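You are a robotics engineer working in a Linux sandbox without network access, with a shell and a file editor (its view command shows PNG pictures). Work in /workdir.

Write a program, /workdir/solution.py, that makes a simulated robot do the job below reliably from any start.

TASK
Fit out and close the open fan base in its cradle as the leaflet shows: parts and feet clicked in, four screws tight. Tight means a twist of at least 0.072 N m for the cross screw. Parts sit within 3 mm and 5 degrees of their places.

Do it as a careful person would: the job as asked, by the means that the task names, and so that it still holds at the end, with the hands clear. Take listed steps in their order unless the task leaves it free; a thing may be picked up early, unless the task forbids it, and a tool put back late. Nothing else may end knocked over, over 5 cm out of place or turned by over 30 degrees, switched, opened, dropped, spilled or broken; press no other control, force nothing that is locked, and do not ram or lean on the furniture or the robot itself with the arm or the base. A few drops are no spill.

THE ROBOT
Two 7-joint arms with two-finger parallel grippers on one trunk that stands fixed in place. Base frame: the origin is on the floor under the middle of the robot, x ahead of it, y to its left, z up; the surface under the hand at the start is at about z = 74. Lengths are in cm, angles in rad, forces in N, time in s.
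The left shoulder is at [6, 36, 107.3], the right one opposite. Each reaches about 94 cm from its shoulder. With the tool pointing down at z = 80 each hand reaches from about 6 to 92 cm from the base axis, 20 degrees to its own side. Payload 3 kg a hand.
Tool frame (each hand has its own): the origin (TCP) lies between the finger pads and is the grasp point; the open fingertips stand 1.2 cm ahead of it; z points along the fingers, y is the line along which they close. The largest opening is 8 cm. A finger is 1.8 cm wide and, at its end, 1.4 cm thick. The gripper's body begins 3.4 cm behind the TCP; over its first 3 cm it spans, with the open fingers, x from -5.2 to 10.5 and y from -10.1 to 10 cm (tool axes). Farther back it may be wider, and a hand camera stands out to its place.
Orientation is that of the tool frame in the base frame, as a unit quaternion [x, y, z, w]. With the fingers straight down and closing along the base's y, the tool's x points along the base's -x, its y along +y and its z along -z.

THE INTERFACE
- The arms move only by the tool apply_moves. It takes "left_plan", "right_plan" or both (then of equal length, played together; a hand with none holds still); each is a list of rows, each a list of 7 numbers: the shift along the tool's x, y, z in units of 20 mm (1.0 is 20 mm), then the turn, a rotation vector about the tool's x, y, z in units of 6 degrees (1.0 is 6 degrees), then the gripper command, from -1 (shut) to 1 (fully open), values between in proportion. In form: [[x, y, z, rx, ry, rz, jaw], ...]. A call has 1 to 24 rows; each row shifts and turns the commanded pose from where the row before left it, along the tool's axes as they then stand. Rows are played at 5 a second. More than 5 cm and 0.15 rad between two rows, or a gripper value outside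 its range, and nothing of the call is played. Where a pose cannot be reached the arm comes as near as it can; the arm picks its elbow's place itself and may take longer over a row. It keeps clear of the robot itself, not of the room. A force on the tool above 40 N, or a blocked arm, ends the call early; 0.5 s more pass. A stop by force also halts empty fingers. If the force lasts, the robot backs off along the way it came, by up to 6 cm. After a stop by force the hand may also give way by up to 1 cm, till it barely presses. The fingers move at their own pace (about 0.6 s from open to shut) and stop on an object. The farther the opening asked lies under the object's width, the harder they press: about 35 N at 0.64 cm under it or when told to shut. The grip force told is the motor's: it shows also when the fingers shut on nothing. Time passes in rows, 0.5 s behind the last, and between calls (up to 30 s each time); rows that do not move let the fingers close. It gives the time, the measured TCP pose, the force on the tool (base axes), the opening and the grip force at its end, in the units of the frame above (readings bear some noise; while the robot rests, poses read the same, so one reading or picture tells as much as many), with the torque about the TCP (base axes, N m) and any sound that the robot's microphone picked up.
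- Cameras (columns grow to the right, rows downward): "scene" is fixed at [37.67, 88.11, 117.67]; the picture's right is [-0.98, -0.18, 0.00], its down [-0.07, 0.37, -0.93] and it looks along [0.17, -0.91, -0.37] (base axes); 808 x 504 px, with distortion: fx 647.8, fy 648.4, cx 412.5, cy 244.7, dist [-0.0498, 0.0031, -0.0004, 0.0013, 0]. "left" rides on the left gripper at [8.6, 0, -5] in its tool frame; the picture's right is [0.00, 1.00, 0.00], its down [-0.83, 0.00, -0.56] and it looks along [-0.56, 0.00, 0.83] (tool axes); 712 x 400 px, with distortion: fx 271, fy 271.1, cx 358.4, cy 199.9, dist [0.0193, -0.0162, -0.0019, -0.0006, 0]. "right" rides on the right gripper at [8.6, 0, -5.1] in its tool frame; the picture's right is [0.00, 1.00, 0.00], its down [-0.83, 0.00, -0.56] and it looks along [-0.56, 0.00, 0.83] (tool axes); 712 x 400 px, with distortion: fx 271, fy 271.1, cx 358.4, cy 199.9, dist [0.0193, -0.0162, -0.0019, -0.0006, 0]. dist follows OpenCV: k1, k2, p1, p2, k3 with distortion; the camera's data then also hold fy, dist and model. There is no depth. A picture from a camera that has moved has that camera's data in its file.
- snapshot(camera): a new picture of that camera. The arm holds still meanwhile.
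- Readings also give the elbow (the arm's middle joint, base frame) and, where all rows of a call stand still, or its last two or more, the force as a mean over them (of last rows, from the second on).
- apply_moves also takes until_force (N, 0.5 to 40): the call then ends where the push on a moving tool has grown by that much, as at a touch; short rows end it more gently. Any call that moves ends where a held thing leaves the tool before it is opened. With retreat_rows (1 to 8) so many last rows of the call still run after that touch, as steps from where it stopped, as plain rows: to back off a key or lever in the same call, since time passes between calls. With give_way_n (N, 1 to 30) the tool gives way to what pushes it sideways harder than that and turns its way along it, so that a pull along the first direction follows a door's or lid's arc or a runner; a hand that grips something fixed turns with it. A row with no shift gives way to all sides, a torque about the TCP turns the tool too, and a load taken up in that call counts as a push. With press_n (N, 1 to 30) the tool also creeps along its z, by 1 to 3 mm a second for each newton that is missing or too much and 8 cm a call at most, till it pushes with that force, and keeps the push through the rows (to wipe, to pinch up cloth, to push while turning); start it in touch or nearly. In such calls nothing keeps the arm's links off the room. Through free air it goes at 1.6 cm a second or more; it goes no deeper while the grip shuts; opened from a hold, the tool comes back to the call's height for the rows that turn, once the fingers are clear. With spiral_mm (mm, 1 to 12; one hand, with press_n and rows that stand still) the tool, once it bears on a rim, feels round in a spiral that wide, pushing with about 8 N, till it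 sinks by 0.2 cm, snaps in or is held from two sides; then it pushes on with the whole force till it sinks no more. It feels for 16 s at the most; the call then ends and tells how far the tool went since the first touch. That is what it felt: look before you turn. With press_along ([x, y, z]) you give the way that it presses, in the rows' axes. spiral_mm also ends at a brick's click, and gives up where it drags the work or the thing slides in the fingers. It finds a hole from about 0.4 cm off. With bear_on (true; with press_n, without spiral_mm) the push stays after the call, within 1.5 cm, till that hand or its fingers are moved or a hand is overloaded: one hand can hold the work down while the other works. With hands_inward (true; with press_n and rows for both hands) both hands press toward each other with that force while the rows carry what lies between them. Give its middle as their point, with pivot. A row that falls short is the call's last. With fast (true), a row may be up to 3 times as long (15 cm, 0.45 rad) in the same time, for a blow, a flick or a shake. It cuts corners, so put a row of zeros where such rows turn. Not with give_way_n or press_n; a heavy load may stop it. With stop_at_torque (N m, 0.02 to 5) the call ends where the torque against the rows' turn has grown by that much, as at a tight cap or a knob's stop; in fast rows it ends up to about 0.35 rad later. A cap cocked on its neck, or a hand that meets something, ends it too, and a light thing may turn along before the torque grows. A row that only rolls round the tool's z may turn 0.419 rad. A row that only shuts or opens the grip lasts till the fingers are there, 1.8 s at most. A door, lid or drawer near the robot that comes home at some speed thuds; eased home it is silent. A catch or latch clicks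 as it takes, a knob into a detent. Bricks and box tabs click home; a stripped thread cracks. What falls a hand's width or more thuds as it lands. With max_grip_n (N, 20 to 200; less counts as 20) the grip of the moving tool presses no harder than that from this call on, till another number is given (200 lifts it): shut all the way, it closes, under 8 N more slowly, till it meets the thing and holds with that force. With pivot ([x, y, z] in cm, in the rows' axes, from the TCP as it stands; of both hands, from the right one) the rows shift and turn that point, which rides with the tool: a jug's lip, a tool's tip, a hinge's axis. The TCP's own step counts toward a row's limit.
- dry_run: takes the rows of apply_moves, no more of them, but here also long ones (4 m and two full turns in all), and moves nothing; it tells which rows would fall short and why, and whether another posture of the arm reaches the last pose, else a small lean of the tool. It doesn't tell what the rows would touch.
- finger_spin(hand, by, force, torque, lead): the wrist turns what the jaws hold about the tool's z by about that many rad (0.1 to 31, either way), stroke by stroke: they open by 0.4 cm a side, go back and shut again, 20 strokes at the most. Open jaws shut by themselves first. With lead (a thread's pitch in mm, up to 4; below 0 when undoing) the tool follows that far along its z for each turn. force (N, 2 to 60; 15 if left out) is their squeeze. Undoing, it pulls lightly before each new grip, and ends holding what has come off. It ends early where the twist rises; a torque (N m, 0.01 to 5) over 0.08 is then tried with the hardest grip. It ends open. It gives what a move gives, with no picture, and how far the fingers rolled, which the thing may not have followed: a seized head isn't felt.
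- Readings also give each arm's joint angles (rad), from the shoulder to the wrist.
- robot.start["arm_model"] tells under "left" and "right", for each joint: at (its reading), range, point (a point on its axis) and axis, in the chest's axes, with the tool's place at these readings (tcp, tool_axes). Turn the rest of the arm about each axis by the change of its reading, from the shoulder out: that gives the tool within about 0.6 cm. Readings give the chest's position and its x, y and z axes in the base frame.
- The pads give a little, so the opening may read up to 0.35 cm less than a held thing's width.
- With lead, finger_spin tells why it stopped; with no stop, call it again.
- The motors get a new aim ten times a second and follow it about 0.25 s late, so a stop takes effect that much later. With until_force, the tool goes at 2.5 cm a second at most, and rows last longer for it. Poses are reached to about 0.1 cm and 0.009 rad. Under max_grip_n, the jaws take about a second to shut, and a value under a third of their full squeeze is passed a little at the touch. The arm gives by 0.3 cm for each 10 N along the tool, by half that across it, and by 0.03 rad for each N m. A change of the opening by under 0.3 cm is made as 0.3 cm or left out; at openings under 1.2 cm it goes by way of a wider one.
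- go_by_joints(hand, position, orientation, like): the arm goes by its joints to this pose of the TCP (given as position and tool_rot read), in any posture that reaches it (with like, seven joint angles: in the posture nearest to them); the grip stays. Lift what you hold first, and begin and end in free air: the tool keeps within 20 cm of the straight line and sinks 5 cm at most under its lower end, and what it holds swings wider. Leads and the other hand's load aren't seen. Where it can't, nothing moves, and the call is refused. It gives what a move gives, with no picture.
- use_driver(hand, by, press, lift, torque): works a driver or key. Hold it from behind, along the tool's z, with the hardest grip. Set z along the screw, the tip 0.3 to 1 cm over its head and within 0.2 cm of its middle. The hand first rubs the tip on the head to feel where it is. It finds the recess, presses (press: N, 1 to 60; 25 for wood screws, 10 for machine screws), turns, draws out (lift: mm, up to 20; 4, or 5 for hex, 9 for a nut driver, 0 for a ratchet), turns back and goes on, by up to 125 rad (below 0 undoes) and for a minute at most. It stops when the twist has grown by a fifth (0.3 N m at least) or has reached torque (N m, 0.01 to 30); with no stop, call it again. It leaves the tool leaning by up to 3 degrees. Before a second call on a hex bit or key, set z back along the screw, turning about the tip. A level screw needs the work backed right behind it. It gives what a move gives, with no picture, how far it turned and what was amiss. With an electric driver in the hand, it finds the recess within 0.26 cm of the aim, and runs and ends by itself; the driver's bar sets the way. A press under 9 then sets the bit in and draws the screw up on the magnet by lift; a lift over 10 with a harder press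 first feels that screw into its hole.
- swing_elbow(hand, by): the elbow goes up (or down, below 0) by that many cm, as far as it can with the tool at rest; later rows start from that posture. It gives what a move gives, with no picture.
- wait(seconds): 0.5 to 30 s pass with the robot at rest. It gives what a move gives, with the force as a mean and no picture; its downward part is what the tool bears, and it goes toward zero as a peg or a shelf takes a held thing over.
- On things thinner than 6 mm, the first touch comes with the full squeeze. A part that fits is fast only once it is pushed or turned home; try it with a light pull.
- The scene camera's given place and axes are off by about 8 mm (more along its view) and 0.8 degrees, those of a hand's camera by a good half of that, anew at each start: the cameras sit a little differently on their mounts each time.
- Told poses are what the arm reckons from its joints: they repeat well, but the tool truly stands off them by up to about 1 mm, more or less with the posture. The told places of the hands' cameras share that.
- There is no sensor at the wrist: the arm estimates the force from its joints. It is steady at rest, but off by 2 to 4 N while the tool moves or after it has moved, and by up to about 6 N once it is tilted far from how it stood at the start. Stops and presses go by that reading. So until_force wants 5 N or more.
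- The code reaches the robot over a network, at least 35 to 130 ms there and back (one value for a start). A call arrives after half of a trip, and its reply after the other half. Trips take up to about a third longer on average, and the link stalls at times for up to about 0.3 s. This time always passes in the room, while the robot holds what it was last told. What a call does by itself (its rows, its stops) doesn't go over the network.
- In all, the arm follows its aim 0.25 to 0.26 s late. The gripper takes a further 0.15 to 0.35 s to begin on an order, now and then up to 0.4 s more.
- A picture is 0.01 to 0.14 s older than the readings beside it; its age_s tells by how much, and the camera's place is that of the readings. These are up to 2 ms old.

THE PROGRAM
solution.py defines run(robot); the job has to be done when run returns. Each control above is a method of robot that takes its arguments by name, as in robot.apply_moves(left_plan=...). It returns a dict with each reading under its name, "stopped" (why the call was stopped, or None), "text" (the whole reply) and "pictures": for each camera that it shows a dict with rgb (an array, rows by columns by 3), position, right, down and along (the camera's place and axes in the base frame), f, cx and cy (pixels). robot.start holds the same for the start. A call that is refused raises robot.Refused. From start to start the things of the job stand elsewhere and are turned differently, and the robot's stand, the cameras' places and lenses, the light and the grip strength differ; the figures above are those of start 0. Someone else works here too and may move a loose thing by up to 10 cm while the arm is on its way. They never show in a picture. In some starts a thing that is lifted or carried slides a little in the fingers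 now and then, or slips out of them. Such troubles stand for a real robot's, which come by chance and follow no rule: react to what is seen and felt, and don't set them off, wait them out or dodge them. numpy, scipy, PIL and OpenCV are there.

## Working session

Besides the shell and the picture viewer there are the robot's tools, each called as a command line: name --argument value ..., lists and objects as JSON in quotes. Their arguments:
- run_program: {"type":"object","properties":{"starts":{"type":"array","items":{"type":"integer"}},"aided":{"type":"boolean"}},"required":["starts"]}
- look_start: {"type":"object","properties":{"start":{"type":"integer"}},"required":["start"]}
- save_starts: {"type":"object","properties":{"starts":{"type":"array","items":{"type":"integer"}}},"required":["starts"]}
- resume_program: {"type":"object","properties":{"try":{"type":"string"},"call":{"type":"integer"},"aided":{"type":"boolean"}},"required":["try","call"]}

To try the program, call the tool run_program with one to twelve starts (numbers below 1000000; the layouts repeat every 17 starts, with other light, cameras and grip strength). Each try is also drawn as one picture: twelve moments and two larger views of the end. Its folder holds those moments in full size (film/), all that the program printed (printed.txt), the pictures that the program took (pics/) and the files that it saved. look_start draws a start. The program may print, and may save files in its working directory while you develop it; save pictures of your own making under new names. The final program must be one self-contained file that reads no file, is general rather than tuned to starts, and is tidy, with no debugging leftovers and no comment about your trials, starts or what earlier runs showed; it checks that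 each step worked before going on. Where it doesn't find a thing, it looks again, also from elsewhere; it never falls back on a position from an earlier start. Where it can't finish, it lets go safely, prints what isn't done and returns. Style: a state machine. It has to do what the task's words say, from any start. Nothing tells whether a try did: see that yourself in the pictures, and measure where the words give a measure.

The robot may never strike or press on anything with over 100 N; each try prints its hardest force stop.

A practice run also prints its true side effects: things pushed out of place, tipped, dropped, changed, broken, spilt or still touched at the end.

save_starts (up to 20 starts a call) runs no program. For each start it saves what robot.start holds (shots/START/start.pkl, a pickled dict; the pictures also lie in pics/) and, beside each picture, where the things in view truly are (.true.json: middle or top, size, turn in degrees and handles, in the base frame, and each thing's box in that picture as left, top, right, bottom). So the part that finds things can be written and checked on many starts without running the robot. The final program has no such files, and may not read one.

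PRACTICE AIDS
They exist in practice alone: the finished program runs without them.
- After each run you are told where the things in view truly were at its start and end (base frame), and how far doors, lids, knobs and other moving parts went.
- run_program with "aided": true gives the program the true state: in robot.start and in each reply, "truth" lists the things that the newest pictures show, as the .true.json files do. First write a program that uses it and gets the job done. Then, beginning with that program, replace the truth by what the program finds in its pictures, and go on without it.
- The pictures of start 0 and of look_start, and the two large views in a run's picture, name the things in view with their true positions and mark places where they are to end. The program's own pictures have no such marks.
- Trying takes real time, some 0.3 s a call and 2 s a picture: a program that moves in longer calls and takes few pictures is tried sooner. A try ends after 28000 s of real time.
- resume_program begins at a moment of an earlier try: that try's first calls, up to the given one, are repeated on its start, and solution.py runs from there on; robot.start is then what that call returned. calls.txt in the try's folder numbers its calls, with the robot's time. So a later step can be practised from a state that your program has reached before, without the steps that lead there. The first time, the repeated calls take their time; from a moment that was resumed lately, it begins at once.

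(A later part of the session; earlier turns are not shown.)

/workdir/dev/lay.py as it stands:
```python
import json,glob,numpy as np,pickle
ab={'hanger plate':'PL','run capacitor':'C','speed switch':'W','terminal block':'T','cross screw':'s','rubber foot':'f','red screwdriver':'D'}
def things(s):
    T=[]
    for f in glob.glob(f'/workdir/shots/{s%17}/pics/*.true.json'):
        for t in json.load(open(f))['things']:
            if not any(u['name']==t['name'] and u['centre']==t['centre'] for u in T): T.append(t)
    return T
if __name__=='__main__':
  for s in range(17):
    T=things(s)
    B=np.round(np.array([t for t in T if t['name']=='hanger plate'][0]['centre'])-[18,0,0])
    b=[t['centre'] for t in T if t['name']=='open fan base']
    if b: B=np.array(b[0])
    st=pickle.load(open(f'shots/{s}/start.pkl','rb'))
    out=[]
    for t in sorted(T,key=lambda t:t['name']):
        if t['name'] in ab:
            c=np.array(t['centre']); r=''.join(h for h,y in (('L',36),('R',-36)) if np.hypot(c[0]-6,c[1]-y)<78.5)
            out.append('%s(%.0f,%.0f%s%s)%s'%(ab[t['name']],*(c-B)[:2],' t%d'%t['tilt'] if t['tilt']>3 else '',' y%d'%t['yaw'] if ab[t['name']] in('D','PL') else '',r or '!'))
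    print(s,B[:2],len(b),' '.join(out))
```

```bash
cd /workdir; cat dev/src/50_hands.py
```

```text
# ---------------------------------------------------------------------------------- handling

PLAY = 0.9                                     # how far the base's ends may stand off the middle of the cradle
NUDGES = np.vstack([np.zeros((2, 3)), ring(0.13, 0, 6)[[0, 3, 1, 4, 2, 5]], ring(0.25, 0, 2)])


class Bench:
    """What is known of the bench, and the ways of looking at and handling the things on it."""

    def __init__(self, robot):
        self.robot = robot
        self.arms = [Arm(robot, 'left'), Arm(robot, 'right')]
        self.cradle = self.base = None
        self.things = []                       # loose on the bench
        self.fitted = []                       # in the base, with poses in its frame
        self.lost = None                       # where a thing went missing
        self.blocker = None                    # a thing that has to be moved out of the way
        self.doubted = []                      # things that may no longer be where they were seen
        self.misses = []                       # grasps that failed
        self.maps = {}

    @property
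    def carrier(self):
        return next((arm for arm in self.arms if arm.load), None)

    def count(self, shape):
        return sum(thing.shape is shape for thing in self.fitted)

    def loose(self, shape):
        return [thing for thing in self.things if thing.shape is shape]

    def others(self, thing=None):
        """The other things, loose or fitted, but for the plate."""
        placed = [Thing(part.shape, self.base @ part.pose) for part in self.fitted]
        return [other for other in self.things + placed if other is not thing and other.shape is not PLATE]

    def free_holes(self, holes):
        free = [all(apart(part.pose.p, hole) > 1 for part in self.fitted) for hole in holes]
        return holes[free] + PLATE_TOP * UP

    def round_marks(self):
        return np.vstack([self.base(PLATE_HOLES), self.cradle(np.vstack([DOTS, SCREW_RACK, FOOT_RACK])),
                          *(plate.pose(PLATE_HOLES) for plate in self.loose(PLATE))])

    def ground(self, things=None):
        things = self.things if things is None else things
        key = self.cradle, self.base, *(thing.pose for thing in things + self.fitted)
        if key not in self.maps:
            solids = [s for thing in things for s in thing.solids]
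            solids += [self.base(s) for part in self.fitted for s in part.solids]
            self.maps = dict(list(self.maps.items())[-3:])
            self.maps[key] = Ground(self.cradle, self.count(PLATE), solids)
        return self.maps[key]

    def ground_round(self, thing):
        return self.ground([other for other in self.things if other is not thing])

    def support(self, shape):
        """What a thing of this shape may lie on."""
        return Ground(self.cradle, closed=True) if shape is PLATE else self.ground(self.loose(PLATE))

    def park(self, arm):
        if not arm.parked:
            arm.raise_elbow()
            arm.follow(arm.route(self.ground(), arm.rest, np.zeros(3), arm.jaw))
            arm.untwist()
            arm.raise_elbow()
            arm.parked = True

    def travel(self, arm, pos, angles, opening=0.0):
        """Only one arm is over the bench at a time."""
        self.park(self.arms[arm is self.arms[0]])
        arm.parked, self.cradle = False, arm.cradle or self.cradle
        via = detour(self.cradle, arm.pos, pos) if arm.load and arm.load.shape.small else ()
        arm.follow(arm.route(self.ground(), pos, angles, opening, via), opening=opening)

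    def look(self, arm, pos, angles):
        self.travel(arm, pos, angles, 0.0 if arm.load else 8.0)
        return arm.shoot()

    def look_down_at(self, arm, point, angles, distance):
        pos = within_reach(arm, point - sight_line(angles, 0, -15) * distance - hand_rot(angles) @ CAMERA.p, angles)
        free = arm.headroom(self.ground(), pos, angles, 0.0 if arm.load else 8.0)
        return self.look(arm, pos + UP * max(0, 1 - free), angles)

    def look_closely(self, point, ground, zoom, used_yaws):
        """Pictures of a place from a side that has not been used yet; none if no hand gets there."""
        plans = [plan_looks(arm, ground, point, zoom, used_yaws) for arm in self.arms]
        cost, arm, stations, angles = min(plans, key=lambda plan: plan[0])
        used_yaws.append(angles[0])
        views = [self.look(arm, pos, angles) for pos in stations if cost < np.inf]
        for view in views:
            view.ground = ground
        return views

    def inspect(self, thing):
        """Measures a thing from close by, from a second side if need be. False if it is not there."""
        shape, yaws, first = thing.shape, [], None
        for _ in range(2):
            views = self.look_closely(thing.pose.p, self.ground_round(thing), 1 if shape.small else 1.7, yaws)
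            if not views:
                break
            seen = identify(shape, views, self.support(shape), thing.pose.p, self.others(thing))
            again = first and abs(wrap(yaws[1] - yaws[0])) > 50 and np.linalg.norm(first.pose.p - seen.pose.p) < 0.4
            if seen.score > SEEN or (again and seen.score + first.score > 0.7):
                thing.pose = Pose(seen.pose.p, rot('Z', seen.pose.yaw)) if seen.pose.tilt < 6 else seen.pose
                if shape is SCREW:
                    thing.pose = thing.pose.moved(UP * max(0, TABLE - thing.pose(shape.corners)[:, 2].min()))
                return True
            if seen.score < 0.3:
                break
            first = seen
        return False

    def confirm(self, thing):
        if not self.inspect(thing):
            self.things.remove(thing)
            self.lost = thing.pose.p
            raise Trouble(f'the {thing.shape.name} is not where it was')
        return thing

    def fetch(self, shape):
        """The handiest loose thing of a shape, freshly measured."""
        arm = min(self.arms, key=lambda arm: arm.parked)
        return self.confirm(min(self.loose(shape), key=lambda thing: thing.pose.tilt + apart(thing.pose.p, arm.shoulder)))

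    def track_base(self, views):
        """The base has play in its cradle: finds it anew by its open holes. Gives how many were seen."""
        kind, holes = ('eye', self.free_holes(PLATE_HOLES)) if self.count(PLATE) else ('boss', BOSSES)
        sightings = find_spots(views, kind, self.cradle, holes, PLAY)
        change, good = solve(lambda x: misses(sightings, slid(self.base, *x[:3]).moved(x[3] * UP)),
                             np.array([0.3, 0.3, 0.03, 0.02]))
        base = slid(self.base, *change[:3])
        if apart(base(BOSSES), self.cradle(BOSSES)).max() > PLAY:
            return 0
        self.base = base
        return good

    def look_at_ends(self, arm, angles, reach, distance):
        ends = sorted(self.base([(0, reach, RIM_TOP), (0, -reach, RIM_TOP)]), key=lambda end: apart(end, arm.pos))
        return [self.look_down_at(arm, end, angles, distance) for end in ends]

    def measure_base(self, arm, angles):
        if not any(self.track_base(self.look_at_ends(arm, angles, 9.8, distance)) >= 3 for distance in (10.5, 14)):
            raise Trouble('the bosses of the base were not seen')

    def picks(self, thing, upright=True, arms=None):
        """The ways to take a thing. Those that are like a failed one cost more."""
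        ground = self.ground_round(thing)
        return self.weighed([pick for arm in arms or self.arms for pick in plan_picks(arm, ground, thing, upright)])

    def weighed(self, picks):
        def alike(one, other):
            return apart(one.pos, other.pos) < 1.5 and abs(wrap(one.angles[0] - other.angles[0], 180)) < 35
        return [pick._replace(cost=pick.cost + 3 * sum(alike(pick, miss) for miss in self.misses)) for pick in picks]

    def take(self, thing, pick):
        arm, shape, pose = pick.arm, thing.shape, thing.pose
        self.misses.append(pick)
        self.travel(arm, pick.pos + 2.5 * UP, pick.angles, pick.opening)
        view = arm.shoot()
        view.ground = self.ground_round(thing)
        if view.shows(pose(shape.points)).mean() > 0.6:
            seen = recheck(shape, [view], pose, (0.12, 0.12, 0.01, 0.05, 0.05, 0.5))
            if seen.score < 0.25:
                raise Trouble(f'the {shape.name} has moved')
            pose = seen.pose if seen.score > SEEN else pose
        tool = pose @ pick.hold.inv()
        arm.settle(tool.p + 2.5 * UP, hand_angles(tool.R, pick.angles[0]))
        arm.touch(2.5, force=8)
        if arm.tool.p[2] > tool.p[2] + 0.3:
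            self.doubted = [other for other in self.things if other is not thing and other.covers(pose.p, 13)]
            raise Trouble(f'the fingers met something on their way to the {shape.name}')
        if arm.tool.p[2] > tool.p[2] + 0.15:
            arm.go(at_height(arm.pos, arm.tool.p[2] + 0.05))
        off = tool.R.T @ (tool.p - arm.tool.p)
        arm.grip(max(pick.width + 0.3, 1.3), max(pick.width - 0.1, 1.3), 0.0)
        widest = max(pick.width, np.ptp(pick.hold(shape.corners)[:, 1]) * (shape in PARTS))
        odd = pick.lean is not None and not 0.94 * pick.width - 0.15 < arm.width < 1.06 * widest + 0.15
        if arm.width < 0.3 or odd:
            arm.grip(pick.opening)
            raise Trouble(f'the fingers did not get hold of the {shape.name}')
        self.misses.pop()
        self.things.remove(thing)
        arm.pick, arm.load = pick._replace(width=arm.width), Thing(shape, pick.hold.moved(off * [1, 0, 1]))
        arm.rise(1.5, step=0.5)

    def let_go(self, arm):
        self.things.append(Thing(arm.load.shape, arm.tool @ arm.load.pose))
        arm.release()

    def set_down(self, arm, pos, angles):
        """Lowers the load till it bears. A screwdriver that meets the bench tip first turns in the fingers."""
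        lowest = (Pose(pos, hand_rot(angles)) @ arm.load.pose)(arm.load.shape.corners)[:, 2].min()
        height = (1.5 if arm.load.shape.small else 2.5) + max(0, TABLE - lowest)
        self.travel(arm, pos + height * UP, angles)
        arm.touch(height + 1.0, force=11 if arm.load.shape is DRIVER else 6)
        self.let_go(arm)

    def sight(self, arm, mouth, height, back):
        """A picture with the load held above and behind an opening."""
        pos, angles = arm.placing(mouth)
        pos = pos + rot('Z', angles[0]) @ [back, 0, height]
        return self.look(arm, pos + UP * max(0, 0.2 - self.ground().room(pos, angles, arm.width)), angles)

    def offer(self, arm, mouth, nudge=(0, 0, 0)):
        """Lowers the load's tip into an opening till it touches. Gives how deep it went.

        The mouth is the pose of the tip at the opening's top.
        """
        pos, angles = arm.placing(mouth)
        arm.settle(pos + 0.35 * UP + rot('Z', angles[0]) @ nudge, angles)
        arm.touch(1.6)
        return mouth.p[2] - arm.tip[2]

    def plain_spots(self, hole, yaw, radius):
        """Spots round a hole, and how cluttered each is, with the strip behind it as a hand at some yaw sees it."""
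        spots = hole + np.vstack([ring(distance, 0, 16) for distance in (1.5, 2.5, 3.5)])
        ahead = rot('Z', yaw)[:, 0]
        patches = spots[:, None] + np.vstack([ring(0.3, 0, 12), ring(radius, 0, 24), ring(0.6, 0, 6) + ahead,
                                              ring(0.6, 0, 6) + 2 * ahead])
        uneven = np.abs(self.ground().gap(patches)) > 0.05
        marked = apart(patches[:, :, None], self.round_marks()).min(-1) < 0.7
        return spots, np.mean(uneven | marked, axis=1) + apart(spots, hole) / 100

    def probe(self, arm, mouth):
        """Learns how the load sits in the fingers: its tip touches a plain spot, and is then looked at against it."""
        pos, angles = arm.placing(mouth)
        spots, clutter = self.plain_spots(mouth.p, angles[0], 0.5 + arm.load.shape.width / 2)
        places = pos + spots - mouth.p
        cost = clutter + ramp(self.ground().room(places, angles, arm.width, 1), 0.5, -0.5)
        self.travel(arm, places[cost.argmin()] + UP, angles)
        if not arm.touch(1.8, force=5):
            raise Trouble(f'the {arm.load.shape.name} sits too deep in the fingers')
        if arm.tip[2] > mouth.p[2] + 0.2:
            arm.touch(0.9)                     # an early stop may be no more than noise in the force
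        arm.tip_is_at(mouth.p[2])
        arm.rise(0.6)
        arm.load = follow_load(arm.load, arm.pick.hold, arm.shoot(), height_known=True)

    def stick_in(self, arm, hole, turn, depth):
        """Puts a screw or a foot into a hole of the plate or the rack. A foot has to click."""
        in_plate, pushes = hole[2] > HOLDER_TOP, 0

        def expected():
            return Pose((self.base if in_plate else arm.cradle)(hole), turn)
        for nudge in NUDGES:
            self.probe(arm, expected())
            view = self.sight(arm, expected(), 0.5, 0.55 + arm.load.shape.width / 2)
            if in_plate:
                self.track_base([view])
            seen = find_spot(view, 'eye' if in_plate else 'hole', Pose(), expected().p, 0.52)
            sunk = self.offer(arm, expected() if seen is None else Pose(seen, turn), nudge)
            if sunk > depth and arm.load.shape is FOOT:
                arm.push_home()
                pushes += 1
            if arm.clicked or (sunk > depth and arm.load.shape is SCREW):
                return
            arm.rise(1.6)
            if pushes == 2:
                break
        raise Trouble(f'the {arm.load.shape.name} did not go into its hole')

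    def plan_racking(self, picks, ground, thing=None):
        """A way to stand a screw in a free hole of the rack, or None."""
        free = [hole for hole in self.cradle(SCREW_RACK)
                if all(apart(hole, other.pose.p) > (0.5 if other is thing else 2.5) for other in self.things)]
        return plan_move(picks, ground, SCREW, np.array(free) - 0.2 * UP, most_lean=66) if free else None

    def rack(self, move):
        hole = SCREW_RACK[apart(self.cradle(SCREW_RACK), move.spot).argmin()]
        self.stick_in(move.pick.arm, hole, move.turn, 0.15)
        self.things.append(Thing(SCREW, Pose(self.cradle(hole) + 0.1 * UP)))
        move.pick.arm.release()

    def shift(self, thing):
        """Moves a thing to where it is out of the way and easier to take, and turns it toward upright."""
        ground = self.ground_round(thing)
        move = self.plan_racking(self.picks(thing), ground, thing) if thing.shape is SCREW else None
        if move:
            self.take(thing, move.pick)
            return self.rack(move)
        picks = self.picks(thing, thing.pose.tilt < 6)
        if thing.shape.small:
            picks += self.weighed([pick for arm in self.arms for pick in plan_scoops(arm, ground, thing)])
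        move = plan_move(picks, ground, thing.shape, free_spots(self.cradle, ground, thing))
        if move:
            self.take(thing, move.pick)
            return self.set_down(move.pick.arm, move.pos, move.angles)
        self.blame_neighbour(thing)

    def blame_neighbour(self, thing):
        near = [other for other in self.things
                if other is not thing and other.shape.small and apart(other.pose.p, thing.pose.p) < 12]
        self.blocker = min(near, key=lambda other: apart(other.pose.p, thing.pose.p), default=None)
        raise Trouble(f'no hand can take the {thing.shape.name}')
```

```bash
cd /workdir; cat dev/src/60_job.py
```

```text
# ---------------------------------------------------------------------------------- the job

STOCK = {PLATE: 1, DRIVER: 1, CAPACITOR: 1, TERMINAL: 1, SWITCH: 1, FOOT: 3, SCREW: 4}
# The parts in the leaflet's order: the mouth of each pocket, the yaws at which the part may sit
# in it, and the hand's yaw against the part that takes it by its narrow sides.
POCKETS = {CAPACITOR: ((0, 5.6, 77.8), [0], 90), SWITCH: ((0, -0.4, 77.8), [0, 180], 90),
           TERMINAL: ((0, -5.9, 77.8), [0, 180], 0)}
SCREW_LOOSE, SCREW_DOWN, FOOT_HOME = 79.9, 79.42, 80.4       # heights of their middles
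HEAD_ABOVE_RIM, PITCH = 0.31, 0.08                           # of a seated screw; of its thread
TWIST = 0.2                                                  # N m, well above what is asked and the noise
MOST_FAILURES, MOST_STEPS = 8, 100


class Job(Bench):
    """The state machine. Each state does one step and checks it; next_state reads off what is left."""

    def __init__(self, robot):
        super().__init__(robot)
        self.tours = 0
        self.ruled_out = []                                  # sightings that a close look did not bear out
        self.screws = ['out'] * len(SCREW_HOLES)             # then 'loose', 'down' and 'tight'
        self.plate_home = self.driver_home = None            # where these were first taken from
        self.bad_spots = []                                  # where the screwdriver could not be turned in the fingers
        self.failures = collections.Counter()                # of each state, in a row

    def lacking(self, shape):
        return STOCK[shape] - self.count(shape) - len(self.loose(shape))

    def next_step(self):
        """The leaflet's next step, and the shape of the loose thing that it needs."""
        for shape in POCKETS:
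            if not self.count(shape):
                return self.fit_part, shape
        if not self.count(PLATE):
            raised = self.plate_home and any(plate.pose.p[2] > TABLE + 0.6 for plate in self.loose(PLATE))
            return self.restore_plate if raised else self.fit_plate, PLATE
        if 'loose' in self.screws:
            return self.run_down, None
        if 'out' in self.screws:
            return self.set_screw, SCREW
        if 'down' in self.screws:
            return (self.take_driver, DRIVER) if self.failures[self.tighten] < MOST_FAILURES else (None, None)
        if self.count(FOOT) < STOCK[FOOT]:
            return self.fit_foot, FOOT
        return None, None

    def next_state(self):
        (step, shape), arm = self.next_step(), self.carrier
        if not self.cradle:
            return self.find_cradle
        if arm and arm.load.shape is DRIVER:
            x, y, z = arm.load.pose.inv()(PADS)
            firm = np.hypot(x, y) < 0.9 and 5 < z < 7.6 and arm.width > arm.pick.width - 0.2
            return self.tighten if step == self.take_driver and firm else self.return_driver
        if arm:
            return self.put_back
        if step and self.doubted:
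            return self.check_neighbour
        if step and any(map(self.lacking, STOCK)) and (self.failures[self.search] < 3 or (shape and not self.loose(shape))):
            return self.search
        if self.blocker:
            return self.make_room
        return self.restore_driver if self.driver_astray() and self.failures[self.restore_driver] < 4 else step

    def find_cradle(self):
        cradle, score = find_cradle([arm.shoot() for arm in self.arms])
        if score < 0.45:
            for arm in self.arms:
                arm.go(np.array([55.0, 16 * arm.sign, arm.pos[2] + 2]))
            raise Trouble('the cradle was not seen')
        self.cradle = self.base = cradle

    def tour(self):
        """Both hands look over the bench, each time from a little elsewhere; at first this calibrates the cameras."""
        aside = ring(2.5 * min(self.tours, 1), 0, 5)[2 * self.tours % 5]
        self.tours += 1
        views = []
        for arm in sorted(self.arms[::-1], key=lambda arm: arm.parked):
            own = [self.look(arm, *station(arm, self.cradle.moved(aside), *stop)) for stop in TOURS[arm.side]]
            if not arm.cradle:
                cradle, base, good = calibrate(arm, own, self.cradle)
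                if good < 25:
                    arm.mount = CAMERA
                    raise Trouble(f'the {arm.side} camera did not make out the cradle')
                self.cradle, self.base, arm.cradle = cradle, base, cradle
            views += own
        return views

    def search(self):
        """Looks for the things that lack: round the place where one was lost, else over the whole bench."""
        views, yaws = [], [70 * self.tours]
        for _ in range(0 if self.lost is None else 2):
            views += self.look_closely(self.lost + UP * (1 - self.ground().gap(self.lost)), self.ground(), 1.5, yaws)
        if not views or self.failures[self.search]:
            views += self.tour()
        views = [view.in_frame(view.arm.cradle @ self.cradle.inv()) for view in views]
        survey = Survey(views, self.cradle, self.ground([]), self.lost, HOLDER_TOP if self.tours == 1 else RIM_TOP)
        for shape in filter(self.lacking, STOCK):
            decoys = 2 * [thing.pose.p for thing in self.ruled_out if thing.shape is shape]
            decoys += list(self.round_marks()) if shape is SCREW else []
            found = survey.find(shape, self.lacking(shape), self.support(shape), self.others(), decoys)
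            for thing in found[:self.lacking(shape) + 5]:
                if self.lacking(shape) and not any(other.covers(thing.pose.p, 0.3) for other in self.others()):
                    self.ruled_out.append(thing)
                    if (thing.score > SURE and self.lost is None) or self.inspect(thing):
                        self.things.append(self.ruled_out.pop())
        if any(map(self.lacking, STOCK)):
            raise Trouble('not found: ' + ', '.join(shape.name for shape in filter(self.lacking, STOCK)))
        self.lost = None

    def check_neighbour(self):
        self.confirm(self.doubted.pop())

    def make_room(self):
        thing, self.blocker = self.blocker, None
        self.shift(self.confirm(thing))

    def put_back(self):
        arm = self.carrier
        racks = arm.load.shape is SCREW and arm.pick.lean is not None and not self.failures[self.put_back]
        move = self.plan_racking([arm.pick], self.ground()) if racks else None
        if move:
            return self.rack(move)
        self.set_down(arm, arm.pick.pos, arm.pick.angles)

    def fit_part(self):
        """Clicks the next part into its pocket. One that lies awkwardly, or not on the bench, is first laid down flat."""
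        shape = self.next_step()[1]
        place, yaws, spin = POCKETS[shape]
        part = self.fetch(shape)
        picks = [pick for pick in self.picks(part) if pick.spin % 180 == spin]
        move = plan_move(picks, self.ground_round(part), shape, self.base([place]) - 0.8 * UP, yaws, most_lean=33)
        if not move or part.pose.p[2] > TABLE + 1.5:
            return self.shift(part)
        arm, mouth = move.pick.arm, Pose(place, move.turn)
        self.measure_base(arm, move.angles)
        self.take(part, move.pick)
        for _ in range(3):
            arm.load = follow_load(arm.load, arm.pick.hold, self.sight(arm, self.base @ mouth, 1.2, 0.55))
            if self.offer(arm, self.base @ mouth) > 0.2:
                arm.push_home()
            if arm.clicked:
                self.fitted.append(Thing(shape, self.base.inv() @ arm.tool @ arm.load.pose))
                return arm.release()
            arm.rise(2.5)
            self.measure_base(arm, move.angles)
        raise Trouble(f'the {shape.name} did not click in')

    def fit_plate(self):
        plate, lid = self.loose(PLATE)[0], Thing(PLATE, self.base)
        for thing in self.things:
            corners = thing.pose(thing.shape.corners)
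            if thing.shape.small and (lid.covers(thing.pose.p, 0.4) or any(plate.covers(p, 0.6) for p in corners)):
                self.blocker = thing
                return
        self.confirm(plate)
        move = plan_move(self.picks(plate), self.ground_round(plate), PLATE, self.base([PLATE_TOP * UP]),
                         [self.base.yaw], most_lean=33)
        if not move:
            return self.shift(plate)
        arm, self.plate_home = move.pick.arm, self.plate_home or plate.pose
        self.measure_base(arm, move.angles)
        self.take(plate, move.pick)
        mouth, depths = self.base.moved(RIM_TOP * UP), []
        for nudge in NUDGES:
            arm.load = follow_load(arm.load, arm.pick.hold, self.sight(arm, mouth, 1.2, 0.0))
            depths.append(self.offer(arm, mouth, nudge))
            if depths[-1] > 0.16:
                break
            arm.rise(1.0)
        else:
            self.offer(arm, mouth, NUDGES[np.argmax(depths)])
        self.let_go(arm)
        views = self.look_at_ends(arm, move.angles, 7, 13)
        seen = recheck(PLATE, views, self.things.pop().pose, (0.3, 0.3, 0.1, 1.5, 1.5, 2))
        if seen.pose(PLATE_EDGE)[:, 2].max() > RIM_TOP + 0.02:
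            self.things.append(seen)
            raise Trouble('the plate did not sink into the rim')
        self.base = Pose.level(*seen.pose.p[:2], seen.pose.yaw)
        self.fitted.append(Thing(PLATE, Pose(PLATE_TOP * UP)))

    def restore_plate(self):
        """Takes a plate that lies on the rim or the cradle back to the bench, so that the base can be seen again."""
        plate, home = self.fetch(PLATE), self.plate_home
        move = plan_move(self.picks(plate), self.ground_round(plate), PLATE, home([PLATE.tip]), [home.yaw], most_lean=33)
        if not move:
            self.blame_neighbour(plate)
        self.take(plate, move.pick)
        self.set_down(move.pick.arm, move.pos, move.angles)

    def fill_hole(self, shape, holes, height, most_lean, depth):
        """Brings a loose screw or foot into one of the plate's holes, or first into a better lie."""
        thing = self.fetch(shape)
        tips = self.base(self.free_holes(holes) * [1, 1, 0] + height * UP + shape.tip)
        move = plan_move(self.picks(thing), self.ground_round(thing), shape, tips, most_lean=most_lean)
        if not move:
            return self.shift(thing)
        index = apart(self.base(holes), move.spot).argmin()
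        self.take(thing, move.pick)
        self.stick_in(move.pick.arm, holes[index] + PLATE_TOP * UP, move.turn, depth)
        self.fitted.append(Thing(shape, Pose(holes[index] + height * UP)))
        if shape is SCREW:
            self.screws[index] = 'loose'
        move.pick.arm.release()

    def set_screw(self):
        self.fill_hole(SCREW, SCREW_HOLES, SCREW_LOOSE, 30, 0.33)

    def fit_foot(self):
        self.fill_hole(FOOT, FOOT_HOLES, FOOT_HOME, 24, 0.12)

    def find_head(self, view, index, height):
        """The middle of a screw that stands in its hole."""
        self.track_base([view])
        expected = self.base @ Pose(SCREW_HOLES[index] + height * UP)
        seen = recheck(SCREW_HEAD, [view], expected, (0.12, 0.12, 0.01, 0.1, 0.1, 0.1))
        return seen.pose.p if seen.score > 0.3 else expected.p

    def run_down(self):
        """Spins a loose screw down with the fingertips, which ride just above the rim, and feels how high it stands."""
        index, screw = self.screws.index('loose'), self.fitted[-1]
        pos = self.base(SCREW_HOLES[index] + (RIM_TOP + 3.7) * UP)
        arm = max(self.arms, key=lambda arm: min(arm.posture(pos, np.zeros(3))[0], 3) - arm.parked)
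        self.travel(arm, pos, np.zeros(3), 1.8)
        head = self.find_head(arm.shoot(), index, screw.pose.p[2])
        arm.settle(at_height(head, RIM_TOP + 2.4), arm.angles)
        arm.touch(1.8)
        rim = arm.tool.p[2]
        start = heading(pos - arm.shoulder) + arm.twist_range.mean() + STROKE / 2
        for _ in range(3):
            arm.settle(at_height(head, rim + 0.14), arm.angles * [1, 0, 0])
            for _ in range(int(np.clip((screw.pose.p[2] - SCREW_DOWN) / PITCH * 360 / STROKE + 1, 2, 9))):
                if not arm.stroke(start):
                    break
            arm.rise(1.2)
            arm.go(arm.pos, np.zeros(3))
            arm.grip(0.0)
            arm.touch(1.6)
            proud = arm.tool.p[2] - rim - HEAD_ABOVE_RIM
            screw.pose = Pose(SCREW_HOLES[index] + (SCREW_DOWN + max(proud, 0)) * UP)
            arm.rise(1.2)
            if proud < -0.22:
                self.screws[index], self.lost = 'out', head
                self.fitted.remove(screw)
                raise Trouble('a screw has left its hole')
            if proud < 0.05:
                self.screws[index] = 'down'
                return
            arm.grip(1.8)
        raise Trouble('a screw did not go down')

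    def show_driver(self, arm, tip, yaw):
        """Holds the screwdriver upright with its tip at a point, and sees how it sits in the fingers."""
        angles = np.array([yaw, arm.lean, 0])
        view = self.look(arm, tip - hand_rot(angles) @ arm.load.pose(DRIVER.tip), angles)
        arm.load = follow_driver(arm.load, view)
        if arm.load.score < 0.3:
            raise Trouble('the screwdriver was not made out in the fingers')
        return view

    def swivel(self, arm, lean):
        """Lets a wall hold the screwdriver's tip, and turns the hand about its pads to another pitch."""
        spot, yaw = plan_swivel(arm, self.cradle, self.ground(), self.things, lean, self.bad_spots)
        self.bad_spots.append(spot)
        self.show_driver(arm, spot + 3.5 * UP, yaw)
        if abs(arm.lean - arm.angles[1]) > 12:
            return
        angles = np.array([yaw, arm.lean, 0])
        pos = spot + BIT_POINT * UP - hand_rot(angles) @ arm.load.pose(DRIVER.tip)
        arm.go(pos + 3 * UP, angles, step=2.0)
        if not arm.touch(4.2) or arm.pos[2] > pos[2] + 0.9:
            raise Trouble('the screwdriver did not meet the bench')
        toward = rot('Z', yaw) @ [np.sign(lean - arm.lean), 0, 0]
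        pads = arm.tool(PADS) + 0.3 * UP + toward
        steps = lattice([yaw], span(arm.lean, lean, 3), [0])
        arm.go(arm.pos + 0.3 * UP)
        arm.follow([(pads - hand_rot(step) @ PADS, step) for step in steps], step=0.4)
        arm.load.pose = Pose(PADS, rot('Y', lean - arm.lean)) @ Pose(-PADS) @ arm.load.pose
        arm.rise(3.0)
        self.show_driver(arm, arm.tip, yaw)
        if abs(arm.lean - lean) > 8:
            raise Trouble('the screwdriver did not turn in the fingers')
        self.bad_spots.pop()

    def take_driver(self):
        driver = self.fetch(DRIVER)
        above = self.base(SCREW_HOLES + (PLATE_TOP + 20) * UP)
        picks = self.picks(driver, arms=[arm for arm in self.arms if arm.posture(above, np.zeros(3))[0].min() > 0.5])
        if not picks:
            self.blame_neighbour(driver)
        pick = min(picks, key=lambda pick: pick.cost + abs(pick.lean) / 60 + (pick.lean > 0))
        self.take(driver, pick)
        self.driver_home = self.driver_home or driver.pose

    def tighten(self):
        """Sets the bit on a seated screw and turns till it has dropped into the cross and the twist has risen."""
        arm, index, retry = self.carrier, self.screws.index('down'), self.failures[self.tighten] % 3
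        if abs(arm.lean) > 8:
            return self.swivel(arm, 0)
        hole = self.base(SCREW_HOLES[index] + PLATE_TOP * UP)
        yaw = heading(hole - arm.shoulder) + arm.twist_range.mean() + 110 - 20 * retry
        spots, clutter = self.plain_spots(hole, yaw, 1.0)
        view = self.show_driver(arm, spots[clutter.argmin()] + rot('Z', yaw) @ [-1.0, 0, 2.8], yaw)
        if abs(arm.lean) > 8:
            return
        bit = recheck(BIT, [view.in_frame(view.tool)], arm.load.pose, (0.35, 0.1, 0.01, 0.01, 0.01, 0.01))
        off = (bit.pose.p - arm.load.pose.p) * [(0.6, 0.2, 1.0)[retry], 1, 0] * (bit.score > 0.25)
        aim = self.find_head(view, index, SCREW_DOWN) + 2.1 * UP - arm.tool.R @ off
        arm.settle(*arm.placing(Pose(aim, rot('Z', (arm.tool @ arm.load.pose).yaw))))
        if not arm.touch(2.2, force=5):
            raise Trouble('the screwdriver did not meet a screw')
        twists, idle, tip = [0.0] * 3, np.mean(arm.idle_twists[-16:]), (arm.load.pose(DRIVER.tip) + off).tolist()
        while np.mean(twists[-3:]) < TWIST and arm.posture(arm.pos, arm.angles)[1] > 12 and len(twists) < 36:
            arm.press(9, 2, turn=-3 * arm.tool.R[2], pivot=tip)
            twists.append(arm.read('moment')[2] - idle)
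        arm.press(5, 2, turn=3.5 * arm.tool.R[2], pivot=tip)
        arm.rise(3.0, step=1.0)
        if np.mean(twists[-3:]) < TWIST:
            raise Trouble('the screwdriver did not get a screw tight')
        self.screws[index] = 'tight'
        print(f'Screw {index + 1} is tight at {np.mean(twists[-3:]):.2f} N m.')

    def driver_astray(self):
        ends = [DRIVER.tip, -DRIVER.tip]
        return self.driver_home and any(apart(d.pose(ends), self.driver_home(ends)).max() > 3.2 for d in self.loose(DRIVER))

    def way_home(self, pick, ground):
        """The cost and the hand's pose for laying the screwdriver in its place as some grasp holds it."""
        shifts = lattice([0], span(-1.5, 1.5, 0.5), [0])
        side = np.sign(pick.lean)
        angles = [heading(side * self.driver_home.R[:, 2]), pick.lean - side * self.driver_home.tilt, 0]
        pos = self.driver_home.p + shifts - hand_rot(angles) @ pick.hold.p
        angles = pick.arm.unwound(pos, np.tile(angles, (len(pos), 1)))
        cost = np.minimum(pose_cost(pick.arm, ground, pos, angles, pick.opening), 99) + apart(shifts, 0) / 4
        return cost.min(), pos[cost.argmin()], angles[cost.argmin()]

    def return_driver(self):
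        """Lays the screwdriver down where it was, tip first."""
        arm = self.carrier
        side = np.sign(arm.pick.lean)
        if not -5 < side * (arm.pick.lean - arm.lean) < 18:
            return self.swivel(arm, arm.pick.lean - 10 * side)
        self.set_down(arm, *self.way_home(arm.pick, self.ground())[1:])
        self.confirm(self.things[-1])

    def restore_driver(self):
        """Takes a screwdriver that has fallen or rolled back to its place, by any part of its handle."""
        driver = self.fetch(DRIVER)
        ground = self.ground_round(driver)
        picks = self.weighed([pick._replace(cost=pick.cost + down / 2, hold=pick.hold @ Pose(down * UP))
                              for arm in self.arms for down in (0, 1.5, 3)
                              for pick in plan_picks(arm, ground, Thing(DRIVER, driver.pose @ Pose(-down * UP)), False)])
        if not picks:
            self.blame_neighbour(driver)
        self.take(driver, min(picks, key=lambda pick: pick.cost + self.way_home(pick, ground)[0]))
        self.return_driver()
        if self.driver_astray():
            raise Trouble('the screwdriver is not back in its place')

    def recover(self, trouble):
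        """Frees the hands after a failed step."""
        for arm in self.arms:
            if isinstance(trouble, Slip) and arm.load:
                self.lost, arm.load = arm.tool(arm.load.pose.p), None
            if not arm.parked:
                arm.sync()
                if not arm.load and arm.jaw == 0:
                    arm.grip(arm.width + 1.2)
                arm.rise(2.0)

    def attempt(self, action, *arguments):
        """Runs an action. Gives the trouble that it met, if any."""
        try:
            action(*arguments)
        except (Trouble, self.robot.Refused) as trouble:
            print(f'{action.__name__}: {trouble}')
            return trouble
        return None

    def report(self):
        left = [f'the {shape.name} is not in' for shape in [*POCKETS, PLATE] if not self.count(shape)]
        left += [f'a screw is {stage}, not tight' for stage in self.screws if stage != 'tight']
        left += ['a foot is not in'] * (STOCK[FOOT] - self.count(FOOT))
        left += ['the screwdriver is not back in its place'] * bool(self.driver_astray() or self.lacking(DRIVER))
        print('Not done: ' + '; '.join(left) if left else 'Done: parts, plate and feet are in and the screws are tight.')

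    def run(self):
        for _ in range(MOST_STEPS):
            state = self.next_state()
            if state is None or self.failures[state] >= MOST_FAILURES:
                break
            trouble = self.attempt(state)
            self.failures[state] = self.failures[state] + 1 if trouble else 0
            if trouble:
                self.attempt(self.recover, trouble)
        arm = self.carrier
        if arm:
            self.attempt(self.set_down, arm, arm.pick.pos, arm.pick.angles)
        for arm in self.arms if self.cradle else ():
            self.attempt(self.park, arm)
        self.report()


def run(robot):
    Job(robot).run()
```

```bash
cd /workdir; ls runs/046_start86 | head -30; ls runs/046_start86/pics | wc -l; cat runs/046_start86/printed.txt | head -60; cat dev/t84.py; cat dev/off.py
```

```text
calls.txt
film
film.png
log.txt
pics
printed.txt
solution.py
state0.pkl
state102.pkl
state120.pkl
state127.pkl
state170.pkl
state177.pkl
state184.pkl
state191.pkl
state198.pkl
state2.pkl
state50.pkl
state57.pkl
state80.pkl
views.pkl
152
fit_part: the capacitor is not where it was
fit_part: the capacitor slipped from the fingers
fit_part: no hand can take the capacitor
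fit_part: no hand can take the capacitor
fit_part: no hand can take the capacitor
fit_part: no hand can take the capacitor
fit_part: no hand can take the capacitor
fit_part: no hand can take the capacitor
Not done: the capacitor is not in; the switch is not in; the terminal block is not in; the plate is not in; a screw is out, not tight; a screw is out, not tight; a screw is out, not tight; a screw is out, not tight; a foot is not in; a foot is not in; a foot is not in
END 0 ['out', 'out', 'out', 'out'] t 343
from off import *
import off,re
new=off.plan_scoops; exec(open('/tmp/old_grasp.py').read(),off.__dict__); old=off.plan_scoops
A,_=start_views(75); c=Pose.level(59,1,0); g=Ground(c,True)
def best(f,t):
    P=[p for a in A.values() for p in f(a,g,t)]
    if not P: return 'none'
    p=min(P,key=lambda p:p.cost); return '%.1f z%.2f %s'%(p.cost,p.pos[2],p.angles.round())
for sh,xy,R in [(SCREW,(9.46,-1.8),rot('X',180)),(SCREW,(-9.5,3),rot('X',180)),(SCREW,(3,-15.7),rot('X',180)),(SCREW,(10,8),rot('ZX',0,80)),(SCREW,(10,8),rot('ZX',90,80)),(SCREW,(1.5,-15),rot('ZX',90,80)),
                (FOOT,(.6,-15.8),rot('ZX',90,95)),(FOOT,(.6,-15.8),rot('ZX',0,95)),(FOOT,(-4.7,-16.2),rot('ZX',45,143)),(FOOT,(10,-9),rot('ZX',0,95)),(FOOT,(10,0),rot('X',180)),(CAPACITOR,(10.2,0),np.eye(3))]:
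    t=Thing(sh,Pose(c([*xy,74-(sh.corners@R[2]).min()]),R)); a,b=best(old,t),best(new,t); print(sh.name,xy,a,'|',b)
import glob,pickle,numpy as np,types,json,cv2,time,sys,os
for f in sorted(glob.glob('/workdir/dev/src/*.py')): exec(compile(open(f).read(),f,'exec'))
from lay import things
np.set_printoptions(precision=2,suppress=True,linewidth=200)
def save(f,img): cv2.imwrite(f,np.ascontiguousarray(np.clip(img,0,255).astype(np.uint8)[...,::-1]))
def tile(ims,cols,f='/tmp/a.png'):
    h=max(i.shape[0] for i in ims); w=max(i.shape[1] for i in ims)
    out=np.zeros((h*-(-len(ims)//cols),w*cols,3),np.uint8)
    for k,i in enumerate(ims): out[k//cols*h:k//cols*h+i.shape[0],k%cols*w:k%cols*w+i.shape[1]]=np.clip(i,0,255)
    save(f,out)
def mount_of(m):
    p=Pose().moved(m[:3],m[3:]); return p if np.linalg.norm(p.p)>4 else CAMERA@p
def start_views(s):
    rb=types.SimpleNamespace(start=pickle.load(open(f'/workdir/shots/{s}/start.pkl','rb')))
    A={h:Arm(rb,h) for h in('left','right')}
    return A,[View(rb.start['pictures'][h],A[h]) for h in A]
def load_pic(f):
    d=json.load(open(f[:-4]+'.json')); d['rgb']=cv2.imread(f)[...,::-1]; return d
def load_run(d):
    """-> arms, views (each with .tag, .file)"""
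    d=d if d.startswith('/') else glob.glob(f'/workdir/runs/{d}')[0]
    s=int(d.split('start')[-1])
    A,_=start_views(s%17)
    L=pickle.load(open(d+'/views.pkl','rb'))
    fs=[f for f in sorted(glob.glob(d+'/pics/*.png'),key=lambda f:int(os.path.basename(f).split('_')[0])) if not os.path.basename(f).startswith('000') and 'scene' not in f]
    V=[]
    for l,f in zip(L,fs):
        a=A[l['side']]; a.reply=l['reply']; a.skew=np.r_[l.get('skew',a.skew),0,0,0][:6]; v=View(load_pic(f),a); v.tag=l['tag']; v.file=f; v.log=l
        a.mount=mount_of(l['mount']); V.append(v)
    return A,V
DATA={int(d.split('start')[-1]):d for d in glob.glob('/workdir/runs/02[01]_start*')}
def load_cal(s):
    A,V=load_run(DATA[s]); cal=pickle.load(open('/workdir/dev/cal.pkl','rb'))
    for h,a in A.items(): a.mount=mount_of(cal[s,h][0]); a.cradle=Pose(*cal[s,h][1:3]); a.base=Pose(*cal[s,h][3:5])
    return A,V
def crop(v,c,r=2.0,n=200,draw=(),col=((255,0,0),(0,255,255),(255,255,0),(255,0,255))):
    p=v.project(np.array(c,float)); R=r*v.scale(np.array(c,float)); k=n/(2*R)
    M=np.array([[k,0,n/2-k*p[0]],[0,k,n/2-k*p[1]]])
    im=np.clip(cv2.warpAffine(v.image,M,(n,n),flags=cv2.INTER_CUBIC),0,255).astype(np.uint8).copy()
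    for P,cc in zip(draw,col*9):
        for q in (np.asarray(P).reshape(-1,2)-p)*k+n/2: cv2.circle(im,tuple(np.round(q*8).astype(int).tolist()),5,cc,-1,cv2.LINE_AA,3)
    return im
def label(im,t): cv2.putText(im,str(t),(2,12),0,.42,(255,255,255),1,cv2.LINE_AA); return im
def views_of(d):
    A,V=load_run(d); return A,{v.log['n']:v for v in V}
SH={s.name:s for s in STOCK}
def load_state(run,n):
    s=int(run.split('start')[-1]); rb=types.SimpleNamespace(start=pickle.load(open(f'/workdir/shots/{s%17}/start.pkl','rb')))
    rb.Refused=KeyError; J=Job(rb); memo={}
    class U(pickle.Unpickler):
        def persistent_load(s,i):
            if i[0]=='t':
                t=memo.setdefault(i[1],Thing.__new__(Thing)); t.__dict__.update(i[2]); return t
            return SH[i[1]] if i[0]=='s' else J.arms[i[1]=='right'] if i[0]=='a' else Pose(i[1],np.array(i[2])) if i[0]=='p' else (Pick if i[0]=='k' else Move)(*i[1])
    d,A=U(open(f'/workdir/runs/{run}/state{n}.pkl','rb')).load(); J.__dict__.update(d)
    for a,x in zip(J.arms,A): a.__dict__.update(x)
    return J
def some_views(run,keep):
    """views whose log entry passes keep(l), with the mounts of the run's end"""
    d=f'/workdir/runs/{run}'; A,_=start_views(int(run.split('start')[-1])%17); L=pickle.load(open(d+'/views.pkl','rb'))
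    fs=[f for f in sorted(glob.glob(d+'/pics/*.png'),key=lambda f:int(os.path.basename(f).split('_')[0])) if not os.path.basename(f).startswith('000') and 'scene' not in f]
    V={}
    for l in L: A[l['side']].mount=mount_of(l['mount'])
    for i,(l,f) in enumerate(zip(L,fs)):
        if keep(l) or i<2:
            a=A[l['side']]; a.reply=l['reply']; a.skew=np.r_[l.get('skew',a.skew),0,0,0][:6]; v=View(load_pic(f),a); v.log=l; v.n=l['n']
            if keep(l): V[l['n']]=v
    return V
def load_of(v): n,p,R=v.log['load']; return Thing(SH[n],Pose(p,R))
def drawn(v,things,k=1):
    im=np.clip(v.image,0,255).astype(np.uint8).copy()
    for t,c in zip(things,((255,255,0),(0,255,255),(255,0,255))):
        for q in v.project(t.shape.outline(v,t.pose)[0]): cv2.circle(im,tuple(np.round(q*8).astype(int).tolist()),7,c,-1,cv2.LINE_AA,3)
    return im
def state_before(run,n): return load_state(run,max(k for k in (int(os.path.basename(f)[5:-4]) for f in glob.glob(f'/workdir/runs/{run}/state*.pkl')) if k<=n))
def bare_run(run):
    """run without recorder: -> arms, get(n,width), cradle (right arm's); calibrates from the first tour"""
    s=int(run.split('start')[-1]); A,_=start_views(s if os.path.exists(f'/workdir/shots/{s}') else s%17)
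    fs={int(os.path.basename(f).split('_')[0]):f for f in glob.glob(f'/workdir/runs/{run}/pics/*.png') if 'scene' not in f}; del fs[0]
    def get(n,width=8.0):
        a=A['left' if 'left' in fs[n] else 'right']; v=View(load_pic(fs[n]),a); v.width=width; v.n=n; v.reading=v.tool.p; return v
    ns=sorted(fs); c=find_cradle([get(n) for n in ns[:2]])[0]
    for own in (ns[2:8],ns[8:14]):
        V=[get(n) for n in own]; c,b,g=calibrate(V[0].arm,V,c); V[0].arm.cradle=c
    return A,get,ns
```

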